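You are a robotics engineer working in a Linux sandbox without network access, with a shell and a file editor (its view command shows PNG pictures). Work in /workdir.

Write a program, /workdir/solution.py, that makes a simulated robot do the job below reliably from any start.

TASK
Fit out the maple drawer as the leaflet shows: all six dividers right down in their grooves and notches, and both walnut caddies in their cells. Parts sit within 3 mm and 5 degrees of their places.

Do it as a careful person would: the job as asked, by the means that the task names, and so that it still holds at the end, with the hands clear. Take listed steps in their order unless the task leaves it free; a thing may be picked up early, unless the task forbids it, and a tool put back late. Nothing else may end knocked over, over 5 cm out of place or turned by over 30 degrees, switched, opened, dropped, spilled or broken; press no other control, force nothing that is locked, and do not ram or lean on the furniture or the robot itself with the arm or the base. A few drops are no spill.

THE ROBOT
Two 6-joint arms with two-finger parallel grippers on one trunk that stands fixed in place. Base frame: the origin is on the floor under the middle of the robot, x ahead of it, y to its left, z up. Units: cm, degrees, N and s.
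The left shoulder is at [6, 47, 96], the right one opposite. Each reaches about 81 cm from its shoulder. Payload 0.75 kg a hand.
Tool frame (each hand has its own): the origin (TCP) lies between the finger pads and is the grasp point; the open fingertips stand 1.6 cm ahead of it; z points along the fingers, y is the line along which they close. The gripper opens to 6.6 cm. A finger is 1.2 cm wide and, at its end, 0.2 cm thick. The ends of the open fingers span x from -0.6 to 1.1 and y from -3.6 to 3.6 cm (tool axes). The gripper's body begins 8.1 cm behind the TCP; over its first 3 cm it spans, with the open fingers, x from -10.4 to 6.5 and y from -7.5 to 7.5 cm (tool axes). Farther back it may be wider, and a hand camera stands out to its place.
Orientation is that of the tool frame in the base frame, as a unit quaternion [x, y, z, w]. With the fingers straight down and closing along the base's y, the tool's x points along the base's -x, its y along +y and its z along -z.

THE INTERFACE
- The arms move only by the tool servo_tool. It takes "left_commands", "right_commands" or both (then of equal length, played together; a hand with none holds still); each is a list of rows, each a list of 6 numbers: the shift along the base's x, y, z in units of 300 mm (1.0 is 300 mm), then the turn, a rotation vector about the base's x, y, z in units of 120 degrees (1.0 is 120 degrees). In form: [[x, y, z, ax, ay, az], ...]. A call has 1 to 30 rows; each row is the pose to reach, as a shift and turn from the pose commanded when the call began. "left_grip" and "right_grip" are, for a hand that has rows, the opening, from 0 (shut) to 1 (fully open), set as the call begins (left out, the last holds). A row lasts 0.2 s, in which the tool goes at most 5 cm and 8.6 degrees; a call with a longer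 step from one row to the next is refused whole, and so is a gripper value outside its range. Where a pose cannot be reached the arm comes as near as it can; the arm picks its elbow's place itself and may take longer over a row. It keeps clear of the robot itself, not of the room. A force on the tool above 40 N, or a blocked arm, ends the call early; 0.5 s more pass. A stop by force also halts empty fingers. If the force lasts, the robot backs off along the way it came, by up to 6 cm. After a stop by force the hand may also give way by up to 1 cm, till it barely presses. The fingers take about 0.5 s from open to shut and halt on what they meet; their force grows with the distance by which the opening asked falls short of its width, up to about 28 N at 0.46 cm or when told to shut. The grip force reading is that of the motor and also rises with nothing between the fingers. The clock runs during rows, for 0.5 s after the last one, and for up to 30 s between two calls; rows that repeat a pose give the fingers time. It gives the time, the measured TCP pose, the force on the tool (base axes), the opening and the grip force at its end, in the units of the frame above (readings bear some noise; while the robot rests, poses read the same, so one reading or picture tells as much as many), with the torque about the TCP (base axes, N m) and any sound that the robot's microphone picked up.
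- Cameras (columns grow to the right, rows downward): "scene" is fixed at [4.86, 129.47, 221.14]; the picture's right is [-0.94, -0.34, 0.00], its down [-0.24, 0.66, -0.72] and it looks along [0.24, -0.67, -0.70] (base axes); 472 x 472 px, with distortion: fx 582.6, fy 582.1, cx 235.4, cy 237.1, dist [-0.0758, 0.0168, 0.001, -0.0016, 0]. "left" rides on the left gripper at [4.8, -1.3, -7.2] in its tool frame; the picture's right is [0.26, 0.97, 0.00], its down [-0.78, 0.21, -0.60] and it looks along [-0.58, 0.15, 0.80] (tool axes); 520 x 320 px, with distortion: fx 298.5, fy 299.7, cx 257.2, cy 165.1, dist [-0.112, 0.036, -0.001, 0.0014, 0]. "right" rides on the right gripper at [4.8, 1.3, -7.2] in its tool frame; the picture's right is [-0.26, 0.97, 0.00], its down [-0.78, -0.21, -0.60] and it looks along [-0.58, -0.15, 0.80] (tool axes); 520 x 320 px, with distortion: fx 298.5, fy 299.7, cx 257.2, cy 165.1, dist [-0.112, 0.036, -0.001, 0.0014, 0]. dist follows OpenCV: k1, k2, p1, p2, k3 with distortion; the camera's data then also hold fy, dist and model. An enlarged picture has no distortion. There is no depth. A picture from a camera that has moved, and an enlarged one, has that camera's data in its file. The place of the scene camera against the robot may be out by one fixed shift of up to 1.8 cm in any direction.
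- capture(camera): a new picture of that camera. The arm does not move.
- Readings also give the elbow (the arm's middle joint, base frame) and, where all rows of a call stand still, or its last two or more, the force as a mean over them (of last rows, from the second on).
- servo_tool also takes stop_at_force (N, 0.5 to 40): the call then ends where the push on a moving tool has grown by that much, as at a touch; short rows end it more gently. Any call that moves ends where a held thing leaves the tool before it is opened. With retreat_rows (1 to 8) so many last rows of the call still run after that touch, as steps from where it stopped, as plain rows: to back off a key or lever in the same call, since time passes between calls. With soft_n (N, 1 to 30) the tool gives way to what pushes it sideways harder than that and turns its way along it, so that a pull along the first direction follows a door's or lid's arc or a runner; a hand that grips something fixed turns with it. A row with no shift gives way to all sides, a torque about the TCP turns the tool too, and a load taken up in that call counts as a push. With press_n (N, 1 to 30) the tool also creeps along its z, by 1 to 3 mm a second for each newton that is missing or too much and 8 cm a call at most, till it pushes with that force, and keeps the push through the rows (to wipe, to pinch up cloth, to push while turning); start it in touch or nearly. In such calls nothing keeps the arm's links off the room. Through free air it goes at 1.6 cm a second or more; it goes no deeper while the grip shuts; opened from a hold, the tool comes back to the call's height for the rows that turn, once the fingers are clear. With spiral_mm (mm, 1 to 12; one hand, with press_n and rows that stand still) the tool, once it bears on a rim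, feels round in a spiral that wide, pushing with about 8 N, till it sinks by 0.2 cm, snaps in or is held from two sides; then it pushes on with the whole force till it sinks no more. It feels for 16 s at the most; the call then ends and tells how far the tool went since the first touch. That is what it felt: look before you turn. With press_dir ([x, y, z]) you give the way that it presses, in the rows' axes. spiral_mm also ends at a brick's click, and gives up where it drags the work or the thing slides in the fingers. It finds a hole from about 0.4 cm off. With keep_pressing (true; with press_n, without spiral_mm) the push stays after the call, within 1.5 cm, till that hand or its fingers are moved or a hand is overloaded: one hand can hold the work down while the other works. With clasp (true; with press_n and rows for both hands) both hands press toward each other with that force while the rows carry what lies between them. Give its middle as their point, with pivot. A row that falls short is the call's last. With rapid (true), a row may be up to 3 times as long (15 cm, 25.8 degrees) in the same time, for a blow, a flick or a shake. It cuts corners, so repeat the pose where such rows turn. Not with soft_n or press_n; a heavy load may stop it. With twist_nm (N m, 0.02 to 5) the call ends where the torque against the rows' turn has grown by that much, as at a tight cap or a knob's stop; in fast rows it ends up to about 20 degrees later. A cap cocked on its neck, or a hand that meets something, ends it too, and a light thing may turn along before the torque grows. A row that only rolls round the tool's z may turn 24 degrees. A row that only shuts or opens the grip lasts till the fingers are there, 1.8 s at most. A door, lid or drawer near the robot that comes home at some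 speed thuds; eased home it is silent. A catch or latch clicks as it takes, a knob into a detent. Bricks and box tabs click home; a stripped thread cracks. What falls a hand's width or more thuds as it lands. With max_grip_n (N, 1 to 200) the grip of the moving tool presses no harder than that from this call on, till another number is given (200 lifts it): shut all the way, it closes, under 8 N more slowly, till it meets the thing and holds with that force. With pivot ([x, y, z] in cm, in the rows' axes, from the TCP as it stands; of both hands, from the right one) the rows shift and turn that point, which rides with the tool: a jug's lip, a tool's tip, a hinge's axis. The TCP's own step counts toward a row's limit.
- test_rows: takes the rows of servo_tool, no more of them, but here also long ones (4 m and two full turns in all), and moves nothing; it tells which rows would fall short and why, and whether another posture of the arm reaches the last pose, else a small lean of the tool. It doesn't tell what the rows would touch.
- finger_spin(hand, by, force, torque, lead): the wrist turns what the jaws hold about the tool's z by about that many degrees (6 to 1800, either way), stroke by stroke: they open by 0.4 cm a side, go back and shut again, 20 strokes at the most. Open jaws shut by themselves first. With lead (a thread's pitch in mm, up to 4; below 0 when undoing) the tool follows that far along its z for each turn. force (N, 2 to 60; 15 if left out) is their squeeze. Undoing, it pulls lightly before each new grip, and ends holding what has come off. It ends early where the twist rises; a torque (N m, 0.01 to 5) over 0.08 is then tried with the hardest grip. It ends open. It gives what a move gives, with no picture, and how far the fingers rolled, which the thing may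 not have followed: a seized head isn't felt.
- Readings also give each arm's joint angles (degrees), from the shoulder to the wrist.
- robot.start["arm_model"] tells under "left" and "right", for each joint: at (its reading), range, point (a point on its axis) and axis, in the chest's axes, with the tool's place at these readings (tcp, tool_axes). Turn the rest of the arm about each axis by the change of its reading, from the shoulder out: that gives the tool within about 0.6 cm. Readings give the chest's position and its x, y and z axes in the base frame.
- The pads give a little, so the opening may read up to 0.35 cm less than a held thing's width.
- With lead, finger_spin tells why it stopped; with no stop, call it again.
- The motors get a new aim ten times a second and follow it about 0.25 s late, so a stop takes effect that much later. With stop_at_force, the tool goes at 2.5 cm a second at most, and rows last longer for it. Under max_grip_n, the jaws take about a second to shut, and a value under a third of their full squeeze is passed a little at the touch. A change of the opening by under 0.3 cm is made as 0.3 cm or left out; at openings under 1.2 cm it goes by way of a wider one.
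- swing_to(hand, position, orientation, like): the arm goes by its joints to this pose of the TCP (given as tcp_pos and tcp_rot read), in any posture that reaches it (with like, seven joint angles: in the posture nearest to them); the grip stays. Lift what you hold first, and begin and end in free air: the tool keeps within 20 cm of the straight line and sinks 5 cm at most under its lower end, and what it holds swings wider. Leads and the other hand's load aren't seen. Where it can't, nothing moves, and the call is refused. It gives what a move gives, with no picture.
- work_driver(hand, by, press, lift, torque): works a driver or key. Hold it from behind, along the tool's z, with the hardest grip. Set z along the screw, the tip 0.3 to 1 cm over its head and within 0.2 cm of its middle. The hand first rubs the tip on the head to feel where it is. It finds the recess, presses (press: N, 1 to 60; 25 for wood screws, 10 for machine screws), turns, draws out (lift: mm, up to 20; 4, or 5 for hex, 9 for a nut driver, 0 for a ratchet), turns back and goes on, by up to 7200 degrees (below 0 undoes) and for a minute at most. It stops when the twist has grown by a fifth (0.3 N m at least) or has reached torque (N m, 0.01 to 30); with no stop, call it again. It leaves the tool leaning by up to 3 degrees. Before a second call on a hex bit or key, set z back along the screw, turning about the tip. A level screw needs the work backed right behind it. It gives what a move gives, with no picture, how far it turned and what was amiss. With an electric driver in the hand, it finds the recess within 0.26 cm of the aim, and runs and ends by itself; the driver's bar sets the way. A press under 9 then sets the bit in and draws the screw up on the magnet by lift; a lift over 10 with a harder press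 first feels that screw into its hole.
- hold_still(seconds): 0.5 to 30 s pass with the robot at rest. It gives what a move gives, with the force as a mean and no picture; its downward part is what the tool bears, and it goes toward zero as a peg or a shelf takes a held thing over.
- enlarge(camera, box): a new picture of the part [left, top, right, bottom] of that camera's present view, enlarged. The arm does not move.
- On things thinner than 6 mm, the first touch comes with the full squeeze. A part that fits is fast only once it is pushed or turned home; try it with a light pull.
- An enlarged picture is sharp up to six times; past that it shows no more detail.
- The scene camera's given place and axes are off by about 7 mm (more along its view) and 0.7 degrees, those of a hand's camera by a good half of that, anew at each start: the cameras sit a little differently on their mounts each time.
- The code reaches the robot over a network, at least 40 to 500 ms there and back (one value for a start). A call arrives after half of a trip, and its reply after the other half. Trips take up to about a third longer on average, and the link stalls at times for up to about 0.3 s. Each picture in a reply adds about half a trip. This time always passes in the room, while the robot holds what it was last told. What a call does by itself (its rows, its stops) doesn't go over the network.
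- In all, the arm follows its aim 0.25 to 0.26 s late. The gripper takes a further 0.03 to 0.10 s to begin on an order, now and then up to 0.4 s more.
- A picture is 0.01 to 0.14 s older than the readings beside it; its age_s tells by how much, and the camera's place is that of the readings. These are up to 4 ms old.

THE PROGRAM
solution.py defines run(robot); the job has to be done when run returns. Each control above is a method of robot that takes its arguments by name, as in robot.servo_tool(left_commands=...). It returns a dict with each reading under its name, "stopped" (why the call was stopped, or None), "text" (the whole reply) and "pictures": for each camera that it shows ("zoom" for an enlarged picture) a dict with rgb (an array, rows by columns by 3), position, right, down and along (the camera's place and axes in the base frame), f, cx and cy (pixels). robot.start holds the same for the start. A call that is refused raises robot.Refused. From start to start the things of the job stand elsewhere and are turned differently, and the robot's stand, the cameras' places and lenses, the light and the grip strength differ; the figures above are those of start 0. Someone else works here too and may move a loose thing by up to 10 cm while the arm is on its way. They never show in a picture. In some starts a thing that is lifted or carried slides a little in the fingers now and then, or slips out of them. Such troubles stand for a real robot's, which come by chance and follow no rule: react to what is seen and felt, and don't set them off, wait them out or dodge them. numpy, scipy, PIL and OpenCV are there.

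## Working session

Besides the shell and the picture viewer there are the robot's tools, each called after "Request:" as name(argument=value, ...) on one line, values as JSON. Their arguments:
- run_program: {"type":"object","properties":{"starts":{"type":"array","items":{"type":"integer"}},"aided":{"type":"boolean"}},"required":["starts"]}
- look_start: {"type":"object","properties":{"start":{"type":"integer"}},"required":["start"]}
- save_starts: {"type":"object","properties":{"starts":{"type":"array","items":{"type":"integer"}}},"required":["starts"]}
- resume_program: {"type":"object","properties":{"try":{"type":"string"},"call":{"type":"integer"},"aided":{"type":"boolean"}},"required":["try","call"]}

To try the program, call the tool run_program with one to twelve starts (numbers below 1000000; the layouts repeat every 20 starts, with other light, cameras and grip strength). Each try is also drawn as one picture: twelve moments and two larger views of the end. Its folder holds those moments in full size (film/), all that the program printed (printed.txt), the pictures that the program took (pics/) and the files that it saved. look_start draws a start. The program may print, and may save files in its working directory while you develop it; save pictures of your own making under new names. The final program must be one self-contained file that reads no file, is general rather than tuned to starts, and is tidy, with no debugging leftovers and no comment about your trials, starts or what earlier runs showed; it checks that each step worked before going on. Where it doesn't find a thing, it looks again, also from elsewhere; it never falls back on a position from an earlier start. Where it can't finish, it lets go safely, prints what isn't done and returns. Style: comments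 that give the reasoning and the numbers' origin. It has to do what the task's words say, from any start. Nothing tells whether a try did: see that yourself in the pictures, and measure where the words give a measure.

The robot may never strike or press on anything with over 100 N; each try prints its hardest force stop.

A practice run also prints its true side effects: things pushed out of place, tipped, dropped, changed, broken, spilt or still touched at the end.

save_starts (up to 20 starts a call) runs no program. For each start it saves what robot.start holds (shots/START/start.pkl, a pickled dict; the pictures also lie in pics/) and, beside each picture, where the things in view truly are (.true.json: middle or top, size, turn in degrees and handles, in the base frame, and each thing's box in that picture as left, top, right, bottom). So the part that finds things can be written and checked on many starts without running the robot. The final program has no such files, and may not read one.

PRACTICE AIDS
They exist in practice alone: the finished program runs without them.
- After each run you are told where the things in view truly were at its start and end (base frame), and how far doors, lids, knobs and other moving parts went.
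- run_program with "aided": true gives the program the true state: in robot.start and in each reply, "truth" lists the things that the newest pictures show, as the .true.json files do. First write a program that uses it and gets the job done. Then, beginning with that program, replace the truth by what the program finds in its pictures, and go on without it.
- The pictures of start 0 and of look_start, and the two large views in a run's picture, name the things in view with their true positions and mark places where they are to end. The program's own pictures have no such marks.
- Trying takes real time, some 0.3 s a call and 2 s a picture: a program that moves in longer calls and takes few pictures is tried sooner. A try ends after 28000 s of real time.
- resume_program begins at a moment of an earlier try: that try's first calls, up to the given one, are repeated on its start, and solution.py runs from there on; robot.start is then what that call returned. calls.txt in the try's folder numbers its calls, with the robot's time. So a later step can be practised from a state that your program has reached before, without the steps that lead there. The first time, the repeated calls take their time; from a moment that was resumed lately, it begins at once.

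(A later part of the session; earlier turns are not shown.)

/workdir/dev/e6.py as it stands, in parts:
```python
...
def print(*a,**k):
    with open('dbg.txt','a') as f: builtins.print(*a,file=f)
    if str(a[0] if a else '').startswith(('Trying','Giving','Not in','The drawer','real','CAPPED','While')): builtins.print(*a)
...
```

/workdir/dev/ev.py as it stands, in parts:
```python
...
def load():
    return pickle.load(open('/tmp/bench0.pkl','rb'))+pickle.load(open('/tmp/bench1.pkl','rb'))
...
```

Request:
run_program(starts=[100,101,102,103,104,105,106,107,108,109,110,111], aided=false)

```text
start 100: the program ran to its end; ended at 1042 s after 625 calls; force stops 0; side effects: none; picture: runs/021_start100/film.png
truly, at the start (base frame, cm): four-notch divider middle [51.5, 21.0, 77.7], turned 0.0 degrees; long two-notch divider middle [51.5, 26.5, 77.7], turned 0.0 degrees; cross divider middle [51.5, -24.0, 77.7], turned 0.0 degrees; short divider middle [51.5, -35.0, 77.7], turned 0.0 degrees; walnut caddy middle [46.6, 38.0, 78.0], turned 57.0 degrees; cross divider middle [51.5, -29.5, 77.7], turned 0.0 degrees; short divider middle [51.5, -40.5, 77.7], turned 0.0 degrees; walnut caddy middle [62.0, 35.3, 78.0], turned -86.0 degrees; maple drawer middle [51.5, -1.5, 78.4], turned -90.0 degrees; drawer kit board middle [51.5, -1.5, 75.2], turned -90.0 degrees
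truly, at the end (base frame, cm): four-notch divider middle [47.4, -1.5, 78.3], turned -90.0 degrees; long two-notch divider middle [57.5, -1.5, 78.3], turned -90.0 degrees; cross divider middle [51.4, 3.6, 78.3], turned 0.0 degrees; short divider middle [43.9, 8.6, 78.3], turned 0.0 degrees; walnut caddy middle [60.7, 9.0, 78.6], turned -90.0 degrees; cross divider middle [51.5, -6.6, 78.3], turned 0.0 degrees; short divider middle [43.9, -11.7, 78.3], turned 0.0 degrees; walnut caddy middle [60.8, -11.9, 78.6], turned -89.0 degrees
Trying again: the caddy is held another way round.
The drawer is fitted out.

start 101: the program ran to its end; ended at 886 s after 567 calls; force stops 0; side effects: none; picture: runs/021_start101/film.png
truly, at the start (base frame, cm): four-notch divider middle [41.5, 21.0, 77.7], turned 0.0 degrees; long two-notch divider middle [41.5, 26.5, 77.7], turned 0.0 degrees; cross divider middle [41.5, -24.0, 77.7], turned 0.0 degrees; short divider middle [41.5, -35.0, 77.7], turned 0.0 degrees; walnut caddy middle [33.3, 36.6, 78.0], turned 150.0 degrees; cross divider middle [41.5, -29.5, 77.7], turned 0.0 degrees; short divider middle [41.5, -40.5, 77.7], turned 0.0 degrees; walnut caddy middle [57.2, 36.0, 78.0], turned -149.0 degrees; maple drawer middle [41.5, -1.5, 78.4], turned -90.0 degrees; drawer kit board middle [41.5, -1.5, 75.2], turned -90.0 degrees
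truly, at the end (base frame, cm): four-notch divider middle [37.4, -1.5, 78.3], turned -90.0 degrees; long two-notch divider middle [47.6, -1.5, 78.3], turned 90.0 degrees; cross divider middle [41.5, 3.5, 78.3], turned 0.0 degrees; short divider middle [33.9, 8.6, 78.3], turned 0.0 degrees; walnut caddy middle [50.9, 8.8, 78.6], turned 90.0 degrees; cross divider middle [41.5, -6.7, 78.3], turned 0.0 degrees; short divider middle [33.9, -11.7, 78.3], turned 0.0 degrees; walnut caddy middle [50.9, -11.9, 78.6], turned 90.0 degrees; purple t-shirt middle [58.7, -60.8, 78.4], its own corners (two of the hem, then the upper outer ends) [[59.5, -70.2, 74.3], [56.9, -59.8, 74.2], [71.6, -68.9, 75.2], [52.8, -67.7, 74.1]], the middle of its top edge [61.9, -49.8, 74.5], 12% lying open; polishing cloth middle [59.9, 52.5, 76.6], its own corners [[65.7, 60.1, 74.4], [61.5, 50.5, 74.2], [50.4, 59.9, 74.4], [70.0, 47.7, 75.1]], 21% lying open
The drawer is fitted out.

start 102: the program ran to its end; ended at 905 s after 545 calls; force stops 0; side effects: none; picture: runs/021_start102/film.png
truly, at the start (base frame, cm): four-notch divider middle [36.5, 31.0, 77.7], turned 0.0 degrees; long two-notch divider middle [36.5, 36.5, 77.7], turned 0.0 degrees; cross divider middle [36.5, -14.0, 77.7], turned 0.0 degrees; short divider middle [36.5, -25.0, 77.7], turned 0.0 degrees; walnut caddy middle [29.0, 50.1, 78.0], turned 70.0 degrees; cross divider middle [36.5, -19.5, 77.7], turned 0.0 degrees; short divider middle [36.5, -30.5, 77.7], turned 0.0 degrees; walnut caddy middle [41.0, 44.8, 78.0], turned 60.0 degrees; maple drawer middle [36.5, 8.5, 78.4], turned -90.0 degrees; drawer kit board middle [36.5, 8.5, 75.2], turned -90.0 degrees; drawer leaflet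 middle [69.5, 15.9, 87.3], turned -80.0 degrees
truly, at the end (base frame, cm): four-notch divider middle [32.4, 8.5, 78.3], turned -90.0 degrees; long two-notch divider middle [42.6, 8.4, 78.3], turned -90.0 degrees; cross divider middle [36.5, 13.5, 78.3], turned 0.0 degrees; short divider middle [29.0, 18.6, 78.3], turned 0.0 degrees; walnut caddy middle [45.9, 18.9, 78.6], turned 90.0 degrees; cross divider middle [36.5, 3.4, 78.3], turned 0.0 degrees; short divider middle [28.9, -1.8, 78.3], turned 0.0 degrees; walnut caddy middle [45.8, -2.0, 78.6], turned -91.0 degrees; purple t-shirt middle [53.7, -50.8, 78.4], its own corners (two of the hem, then the upper outer ends) [[54.5, -60.2, 74.3], [51.9, -49.8, 74.2], [66.6, -58.9, 75.2], [47.8, -57.7, 74.1]], the middle of its top edge [56.9, -39.8, 74.5], 12% lying open; polishing cloth middle [54.9, 62.5, 76.6], its own corners [[60.7, 70.1, 74.4], [56.5, 60.5, 74.2], [45.4, 69.9, 74.4], [65.0, 57.7, 75.1]], 21% lying open
The left arm: stopped in row 10 (left hand): the force on the tool changed by as much as was asked; the commanded pose now lies on the row's line, as far along as the tool got
The drawer is fitted out.

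start 103: the program ran to its end; ended at 912 s after 617 calls; force stops 0; side effects: none; picture: runs/021_start103/film.png
truly, at the start (base frame, cm): four-notch divider middle [41.5, 21.0, 77.7], turned 0.0 degrees; long two-notch divider middle [41.5, 26.5, 77.7], turned 0.0 degrees; cross divider middle [41.5, -24.0, 77.7], turned 0.0 degrees; short divider middle [41.5, -35.0, 77.7], turned 0.0 degrees; walnut caddy middle [30.7, 36.8, 78.0], turned -89.0 degrees; cross divider middle [41.5, -29.5, 77.7], turned 0.0 degrees; short divider middle [41.5, -40.5, 77.7], turned 0.0 degrees; walnut caddy middle [51.2, 39.7, 78.0], turned 47.0 degrees; maple drawer middle [41.5, -1.5, 78.4], turned -90.0 degrees; drawer kit board middle [41.5, -1.5, 75.2], turned -90.0 degrees; drawer leaflet middle [70.4, -2.8, 87.3], turned -91.0 degrees
truly, at the end (base frame, cm): four-notch divider middle [37.4, -1.6, 78.3], turned -90.0 degrees; long two-notch divider middle [47.6, -1.5, 78.3], turned 90.0 degrees; cross divider middle [41.5, 3.5, 78.3], turned 0.0 degrees; short divider middle [33.9, 8.6, 78.3], turned 0.0 degrees; walnut caddy middle [50.8, 8.9, 78.6], turned 90.0 degrees; cross divider middle [41.5, -6.6, 78.3], turned 0.0 degrees; short divider middle [33.9, -11.7, 78.3], turned 0.0 degrees; walnut caddy middle [50.7, -11.9, 78.6], turned -90.0 degrees; purple t-shirt middle [58.7, -60.8, 78.4], its own corners (two of the hem, then the upper outer ends) [[59.5, -70.2, 74.3], [56.9, -59.8, 74.2], [71.6, -68.9, 75.2], [52.8, -67.7, 74.1]], the middle of its top edge [61.9, -49.8, 74.5], 12% lying open; polishing cloth middle [59.9, 52.5, 76.6], its own corners [[65.7, 60.1, 74.4], [61.5, 50.5, 74.2], [50.4, 59.9, 74.4], [70.0, 47.7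, 75.1]], 21% lying open
The drawer is fitted out.

start 104: the program ran to its end; ended at 901 s after 580 calls; force stops 0; side effects: none; picture: runs/021_start104/film.png
truly, at the start (base frame, cm): four-notch divider middle [36.5, 21.0, 77.7], turned 0.0 degrees; long two-notch divider middle [36.5, 26.5, 77.7], turned 0.0 degrees; cross divider middle [36.5, -24.0, 77.7], turned 0.0 degrees; short divider middle [36.5, -35.0, 77.7], turned 0.0 degrees; walnut caddy middle [39.0, 34.2, 78.0], turned -43.0 degrees; cross divider middle [36.5, -29.5, 77.7], turned 0.0 degrees; short divider middle [36.5, -40.5, 77.7], turned 0.0 degrees; walnut caddy middle [50.7, 34.8, 78.0], turned 121.0 degrees; maple drawer middle [36.5, -1.5, 78.4], turned -90.0 degrees; drawer kit board middle [36.5, -1.5, 75.2], turned -90.0 degrees
truly, at the end (base frame, cm): four-notch divider middle [32.4, -1.5, 78.3], turned -90.0 degrees; long two-notch divider middle [42.6, -1.5, 78.3], turned 90.0 degrees; cross divider middle [36.5, 3.6, 78.3], turned 0.0 degrees; short divider middle [28.9, 8.7, 78.3], turned 0.0 degrees; walnut caddy middle [45.8, 8.9, 78.6], turned -90.0 degrees; cross divider middle [36.6, -6.6, 78.3], turned 0.0 degrees; short divider middle [29.0, -11.8, 78.3], turned 0.0 degrees; walnut caddy middle [45.8, -11.7, 78.6], turned -90.0 degrees; purple t-shirt middle [53.7, -60.8, 78.4], its own corners (two of the hem, then the upper outer ends) [[54.5, -70.2, 74.3], [51.9, -59.8, 74.2], [66.6, -68.9, 75.2], [47.8, -67.7, 74.1]], the middle of its top edge [56.9, -49.8, 74.5], 12% lying open; polishing cloth middle [54.9, 52.5, 76.6], its own corners [[60.7, 60.1, 74.4], [56.5, 50.5, 74.2], [45.4, 59.9, 74.4], [65.0, 47.7, 75.1]],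 21% lying open
The drawer is fitted out.

start 105: the program ran to its end; ended at 1314 s after 639 calls; force stops 0; side effects: none; picture: runs/021_start105/film.png
truly, at the start (base frame, cm): four-notch divider middle [36.5, 21.0, 77.7], turned 0.0 degrees; long two-notch divider middle [36.5, 26.5, 77.7], turned 0.0 degrees; cross divider middle [36.5, -24.0, 77.7], turned 0.0 degrees; short divider middle [36.5, -35.0, 77.7], turned 0.0 degrees; walnut caddy middle [29.6, 40.7, 78.0], turned 136.0 degrees; cross divider middle [36.5, -29.5, 77.7], turned 0.0 degrees; short divider middle [36.5, -40.5, 77.7], turned 0.0 degrees; walnut caddy middle [48.1, 34.7, 78.0], turned -179.0 degrees; maple drawer middle [36.5, -1.5, 78.4], turned -90.0 degrees; drawer kit board middle [36.5, -1.5, 75.2], turned -90.0 degrees; drawer leaflet middle [66.7, 6.7, 87.3], turned -95.0 degrees
truly, at the end (base frame, cm): four-notch divider middle [32.4, -1.5, 78.3], turned -90.0 degrees; long two-notch divider middle [42.6, -1.5, 78.3], turned 90.0 degrees; cross divider middle [36.5, 3.6, 78.3], turned 0.0 degrees; short divider middle [28.9, 8.7, 78.3], turned 0.0 degrees; walnut caddy middle [45.9, 8.9, 78.6], turned 90.0 degrees; cross divider middle [36.5, -6.6, 78.3], turned 0.0 degrees; short divider middle [28.9, -11.7, 78.3], turned 0.0 degrees; walnut caddy middle [45.8, -11.8, 78.6], turned 90.0 degrees; purple t-shirt middle [53.7, -60.8, 78.4], its own corners (two of the hem, then the upper outer ends) [[54.5, -70.2, 74.3], [51.9, -59.8, 74.2], [66.6, -68.9, 75.2], [47.8, -67.7, 74.1]], the middle of its top edge [56.9, -49.8, 74.5], 12% lying open; polishing cloth middle [54.9, 52.5, 76.6], its own corners [[60.7, 60.1, 74.4], [56.5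, 50.5, 74.2], [45.4, 59.9, 74.4], [65.0, 47.7, 75.1]], 21% lying open
Trying again: the left arm does not reach.
The left arm: stopped in row 8 (left hand): the held thing left the tool; the commanded pose is now the measured one
Trying again: the caddy has left the fingers.
The drawer is fitted out.

start 106: the program ran to its end; ended at 971 s after 535 calls; force stops 0; side effects: none; picture: runs/021_start106/film.png
truly, at the start (base frame, cm): four-notch divider middle [36.5, 36.0, 77.7], turned 0.0 degrees; long two-notch divider middle [36.5, 41.5, 77.7], turned 0.0 degrees; cross divider middle [36.5, -9.0, 77.7], turned 0.0 degrees; short divider middle [36.5, -20.0, 77.7], turned 0.0 degrees; walnut caddy middle [30.1, 49.4, 78.0], turned 45.0 degrees; cross divider middle [36.5, -14.5, 77.7], turned 0.0 degrees; short divider middle [36.5, -25.5, 77.7], turned 0.0 degrees; walnut caddy middle [44.2, 54.5, 78.0], turned -80.0 degrees; maple drawer middle [36.5, 13.5, 78.4], turned -90.0 degrees; drawer kit board middle [36.5, 13.5, 75.2], turned -90.0 degrees; drawer leaflet middle [68.9, 8.3, 87.3], turned -97.0 degrees; polishing cloth middle [54.9, 67.5, 76.6], its own corners [[60.7, 75.1, 74.4], [56.5, 65.5, 74.2], [45.4, 74.9, 74.4], [65.0, 62.7, 75.1]], 21% lying open
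truly, at the end (base frame, cm): four-notch divider middle [32.4, 13.5, 78.3], turned -90.0 degrees; long two-notch divider middle [42.6, 13.4, 78.3], turned -90.0 degrees; cross divider middle [36.6, 18.5, 78.3], turned 0.0 degrees; short divider middle [29.0, 23.6, 78.3], turned 0.0 degrees; walnut caddy middle [45.9, 23.8, 78.6], turned 90.0 degrees; cross divider middle [36.6, 8.4, 78.3], turned 0.0 degrees; short divider middle [28.9, 3.3, 78.3], turned 0.0 degrees; walnut caddy middle [45.8, 3.2, 78.6], turned 90.0 degrees; purple t-shirt middle [53.7, -45.8, 78.4], its own corners (two of the hem, then the upper outer ends) [[54.5, -55.2, 74.3], [51.9, -44.8, 74.2], [66.6, -53.9, 75.2], [47.8, -52.7, 74.1]], the middle of its top edge [56.9, -34.8, 74.5], 12% lying open; polishing cloth middle [54.9, 67.5, 76.6], its own corners [[60.7, 75.1, 74.4], [56.5, 65.5, 74.2], [45.4, 74.9, 74.4], [65.0, 62.7, 75.1]], 21% lying open; maple drawer middle [36.5, 13.4, 78.4], turned -90.0 degrees
The drawer is fitted out.

start 107: the program ran to its end; ended at 1441 s after 640 calls; force stops 0; side effects: none; picture: runs/021_start107/film.png
truly, at the start (base frame, cm): four-notch divider middle [41.5, 31.0, 77.7], turned 0.0 degrees; long two-notch divider middle [41.5, 36.5, 77.7], turned 0.0 degrees; cross divider middle [41.5, -14.0, 77.7], turned 0.0 degrees; short divider middle [41.5, -25.0, 77.7], turned 0.0 degrees; walnut caddy middle [34.8, 53.2, 77.9], turned 75.0 degrees; cross divider middle [41.5, -19.5, 77.7], turned 0.0 degrees; short divider middle [41.5, -30.5, 77.7], turned 0.0 degrees; walnut caddy middle [49.5, 48.6, 78.0], turned 16.0 degrees; maple drawer middle [41.5, 8.5, 78.4], turned -90.0 degrees; drawer kit board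 middle [41.5, 8.5, 75.2], turned -90.0 degrees; drawer leaflet middle [74.2, 4.2, 87.3], turned -93.0 degrees
truly, at the end (base frame, cm): four-notch divider middle [37.4, 8.6, 78.3], turned -90.0 degrees; long two-notch divider middle [47.6, 8.5, 78.3], turned -90.0 degrees; cross divider middle [41.5, 13.6, 78.3], turned 0.0 degrees; short divider middle [33.9, 18.7, 78.3], turned 0.0 degrees; walnut caddy middle [34.8, 53.3, 77.9], turned 76.0 degrees; cross divider middle [41.5, 3.5, 78.3], turned 0.0 degrees; short divider middle [34.0, -1.6, 78.3], turned 0.0 degrees; walnut caddy middle [63.8, 36.1, 76.8], turned 51.0 degrees; purple t-shirt middle [58.7, -50.8, 78.4], its own corners (two of the hem, then the upper outer ends) [[59.5, -60.2, 74.3], [56.9, -49.8, 74.2], [71.6, -58.9, 75.2], [52.8, -57.7, 74.1]], the middle of its top edge [61.9, -39.8, 74.5], 12% lying open; polishing cloth middle [59.9, 62.5, 76.6], its own corners [[65.7, 70.1, 74.4], [61.5, 60.5, 74.2], [50.4, 69.9, 74.4], [70.0, 57.7, 75.1]], 21% lying open
The left arm: stopped in row 9 (left hand): the held thing left the tool; the commanded pose is now the measured one
Trying again: the caddy has left the fingers.
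Trying again: no hand gets at the caddy.
Trying again: no hand gets at the caddy.
Trying again: no hand gets at the caddy.
Trying again: no hand gets at the caddy.
Trying again: no hand gets at the caddy.
Trying again: no hand gets at the caddy.
Trying again: no hand gets at the caddy.
Trying again: no hand gets at the caddy.
Trying again: no hand gets at the caddy.
Trying again: no hand gets at the caddy.
Trying again: no hand gets at the caddy.
Trying again: no hand gets at the caddy.
Trying again: no hand gets at the caddy.
Trying again: no hand gets at the caddy.
Trying again: no hand gets at the caddy.
Trying again: no hand gets at the caddy.
Trying again: no hand gets at the caddy.
Giving up: the caddy could not be put in its place.
Not in place: caddy, caddy.

start 108: the program ran to its end; ended at 894 s after 588 calls; force stops 0; side effects: none; picture: runs/021_start108/film.png
truly, at the start (base frame, cm): four-notch divider middle [36.5, 26.0, 77.7], turned 0.0 degrees; long two-notch divider middle [36.5, 31.5, 77.7], turned 0.0 degrees; cross divider middle [36.5, -19.0, 77.7], turned 0.0 degrees; short divider middle [36.5, -30.0, 77.7], turned 0.0 degrees; walnut caddy middle [30.3, 44.2, 78.0], turned -125.0 degrees; cross divider middle [36.5, -24.5, 77.7], turned 0.0 degrees; short divider middle [36.5, -35.5, 77.7], turned 0.0 degrees; walnut caddy middle [47.0, 39.8, 78.0], turned -5.0 degrees; maple drawer middle [36.5, 3.5, 78.4], turned -90.0 degrees; drawer kit board middle [36.5, 3.5, 75.2], turned -90.0 degrees; drawer leaflet middle [70.4, -8.3, 87.3], turned -104.0 degrees
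truly, at the end (base frame, cm): four-notch divider middle [32.4, 3.5, 78.3], turned -90.0 degrees; long two-notch divider middle [42.6, 3.5, 78.3], turned -90.0 degrees; cross divider middle [36.5, 8.6, 78.3], turned 0.0 degrees; short divider middle [28.9, 13.7, 78.3], turned 0.0 degrees; walnut caddy middle [45.8, 13.9, 78.6], turned -90.0 degrees; cross divider middle [36.5, -1.6, 78.3], turned 0.0 degrees; short divider middle [28.9, -6.6, 78.3], turned 0.0 degrees; walnut caddy middle [45.8, -6.8, 78.6], turned -90.0 degrees; purple t-shirt middle [53.7, -55.8, 78.4], its own corners (two of the hem, then the upper outer ends) [[54.5, -65.2, 74.3], [51.9, -54.8, 74.2], [66.6, -63.9, 75.2], [47.8, -62.7, 74.1]], the middle of its top edge [56.9, -44.8, 74.5], 12% lying open; polishing cloth middle [54.9, 57.5, 76.6], its own corners [[60.7, 65.1, 74.4], [56.5, 55.5, 74.2], [45.4, 64.9, 74.4], [65.0, 52.7, 75.1]], 21% lying open
Trying again: the caddy is not where it was.
The drawer is fitted out.

start 109: the program ran to its end; ended at 956 s after 623 calls; force stops 0; side effects: none; picture: runs/021_start109/film.png
truly, at the start (base frame, cm): four-notch divider middle [41.5, 21.0, 77.7], turned 0.0 degrees; long two-notch divider middle [41.5, 26.5, 77.7], turned 0.0 degrees; cross divider middle [41.5, -24.0, 77.7], turned 0.0 degrees; short divider middle [41.5, -35.0, 77.7], turned 0.0 degrees; walnut caddy middle [31.9, 41.4, 78.0], turned -105.0 degrees; cross divider middle [41.5, -29.5, 77.7], turned 0.0 degrees; short divider middle [41.5, -40.5, 77.7], turned 0.0 degrees; walnut caddy middle [49.6, 39.9, 78.0], turned 95.0 degrees; maple drawer middle [41.5, -1.5, 78.4], turned -90.0 degrees; drawer kit board middle [41.5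, -1.5, 75.2], turned -90.0 degrees; polishing cloth middle [59.9, 52.5, 76.6], its own corners [[65.7, 60.1, 74.4], [61.5, 50.5, 74.2], [50.4, 59.9, 74.4], [70.0, 47.7, 75.1]], 21% lying open
truly, at the end (base frame, cm): four-notch divider middle [37.4, -1.5, 78.3], turned -90.0 degrees; long two-notch divider middle [47.5, -1.4, 78.3], turned 90.0 degrees; cross divider middle [41.5, 3.7, 78.3], turned 0.0 degrees; short divider middle [33.9, 8.7, 78.3], turned 0.0 degrees; walnut caddy middle [50.9, 9.0, 78.6], turned 90.0 degrees; cross divider middle [41.5, -6.5, 78.3], turned 0.0 degrees; short divider middle [33.9, -11.7, 78.3], turned 0.0 degrees; walnut caddy middle [50.9, -11.8, 78.6], turned -90.0 degrees; purple t-shirt middle [58.7, -60.8, 78.4], its own corners (two of the hem, then the upper outer ends) [[59.5, -70.2, 74.3], [56.9, -59.8, 74.2], [71.6, -68.9, 75.2], [52.8, -67.7, 74.1]], the middle of its top edge [61.9, -49.8, 74.5], 12% lying open; polishing cloth middle [59.9, 52.5, 76.6], its own corners [[65.7, 60.1, 74.4], [61.5, 50.5, 74.2], [50.4, 59.9, 74.4], [70.0, 47.7, 75.1]], 21% lying open
The left arm: stopped in row 6 (left hand): the held thing left the tool; the commanded pose is now the measured one
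Trying again: the two-notch divider has left the fingers.
The drawer is fitted out.

start 110: the program ran to its end; ended at 1136 s after 625 calls; force stops 0; side effects: none; picture: runs/021_start110/film.png
truly, at the start (base frame, cm): four-notch divider middle [36.5, 26.0, 77.7], turned 0.0 degrees; long two-notch divider middle [36.5, 31.5, 77.7], turned 0.0 degrees; cross divider middle [36.5, -19.0, 77.7], turned 0.0 degrees; short divider middle [36.5, -30.0, 77.7], turned 0.0 degrees; walnut caddy middle [28.5, 47.3, 78.0], turned -74.0 degrees; cross divider middle [36.5, -24.5, 77.7], turned 0.0 degrees; short divider middle [36.5, -35.5, 77.7], turned 0.0 degrees; walnut caddy middle [49.5, 42.6, 78.0], turned -117.0 degrees; maple drawer middle [36.5, 3.5, 78.4], turned -90.0 degrees; drawer kit board middle [36.5, 3.5, 75.2], turned -90.0 degrees; drawer leaflet middle [69.9, -7.1, 87.3], turned -99.0 degrees; polishing cloth middle [54.9, 57.5, 76.6], its own corners [[60.7, 65.1, 74.4], [56.5, 55.5, 74.2], [45.4, 64.9, 74.4], [65.0, 52.7, 75.1]], 21% lying open
truly, at the end (base frame, cm): four-notch divider middle [32.4, 3.5, 78.3], turned -90.0 degrees; long two-notch divider middle [42.6, 3.5, 78.3], turned -90.0 degrees; cross divider middle [36.5, 8.6, 78.3], turned 0.0 degrees; short divider middle [29.0, 13.7, 78.3], turned 0.0 degrees; walnut caddy middle [45.9, 13.8, 78.6], turned -90.0 degrees; cross divider middle [36.5, -1.6, 78.3], turned 0.0 degrees; short divider middle [28.9, -6.7, 78.3], turned 0.0 degrees; walnut caddy middle [45.8, -6.9, 78.6], turned 90.0 degrees; purple t-shirt middle [53.7, -55.8, 78.4], its own corners (two of the hem, then the upper outer ends) [[54.5, -65.2, 74.3], [51.9, -54.8, 74.2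], [66.6, -63.9, 75.2], [47.8, -62.7, 74.1]], the middle of its top edge [56.9, -44.8, 74.5], 12% lying open; polishing cloth middle [54.9, 57.5, 76.6], its own corners [[60.7, 65.1, 74.4], [56.5, 55.5, 74.2], [45.4, 64.9, 74.4], [65.0, 52.7, 75.1]], 21% lying open
The right arm: stopped in row 7 (right hand): the held thing left the tool; the commanded pose is now the measured one
Trying again: the short divider has left the fingers.
The drawer is fitted out.

start 111: the program ran to its end; ended at 890 s after 574 calls; force stops 0; side effects: none; picture: runs/021_start111/film.png
truly, at the start (base frame, cm): four-notch divider middle [36.5, 16.0, 77.7], turned 0.0 degrees; long two-notch divider middle [36.5, 21.5, 77.7], turned 0.0 degrees; cross divider middle [36.5, -29.0, 77.7], turned 0.0 degrees; short divider middle [36.5, -40.0, 77.7], turned 0.0 degrees; walnut caddy middle [30.2, 33.9, 78.0], turned -71.0 degrees; cross divider middle [36.5, -34.5, 77.7], turned 0.0 degrees; short divider middle [36.5, -45.5, 77.7], turned 0.0 degrees; walnut caddy middle [41.9, 33.4, 78.0], turned 142.0 degrees; maple drawer middle [36.5, -6.5, 78.4], turned -90.0 degrees; drawer kit board middle [36.5, -6.5, 75.2], turned -90.0 degrees; drawer leaflet middle [70.1, -22.1, 87.3], turned -104.0 degrees
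truly, at the end (base frame, cm): four-notch divider middle [32.4, -6.4, 78.3], turned -90.0 degrees; long two-notch divider middle [42.5, -6.4, 78.3], turned 90.0 degrees; cross divider middle [36.5, -1.3, 78.3], turned 0.0 degrees; short divider middle [28.9, 3.8, 78.3], turned 0.0 degrees; walnut caddy middle [45.6, 4.0, 78.6], turned 90.0 degrees; cross divider middle [36.5, -11.5, 78.3], turned 0.0 degrees; short divider middle [28.9, -16.6, 78.3], turned 0.0 degrees; walnut caddy middle [45.7, -16.8, 78.6], turned -90.0 degrees; polishing cloth middle [54.9, 47.5, 76.6], its own corners [[60.7, 55.1, 74.4], [56.5, 45.5, 74.2], [45.4, 54.9, 74.4], [65.0, 42.7, 75.1]], 21% lying open; purple t-shirt middle [53.7, -65.8, 78.4], its own corners (two of the hem, then the upper outer ends) [[54.5, -75.2, 74.3], [51.9, -64.8, 74.2], [66.6, -73.9, 75.2], [47.8, -72.7, 74.1]], the middle of its top edge [56.9, -54.8, 74.5], 12% lying open
The drawer is fitted out.
```

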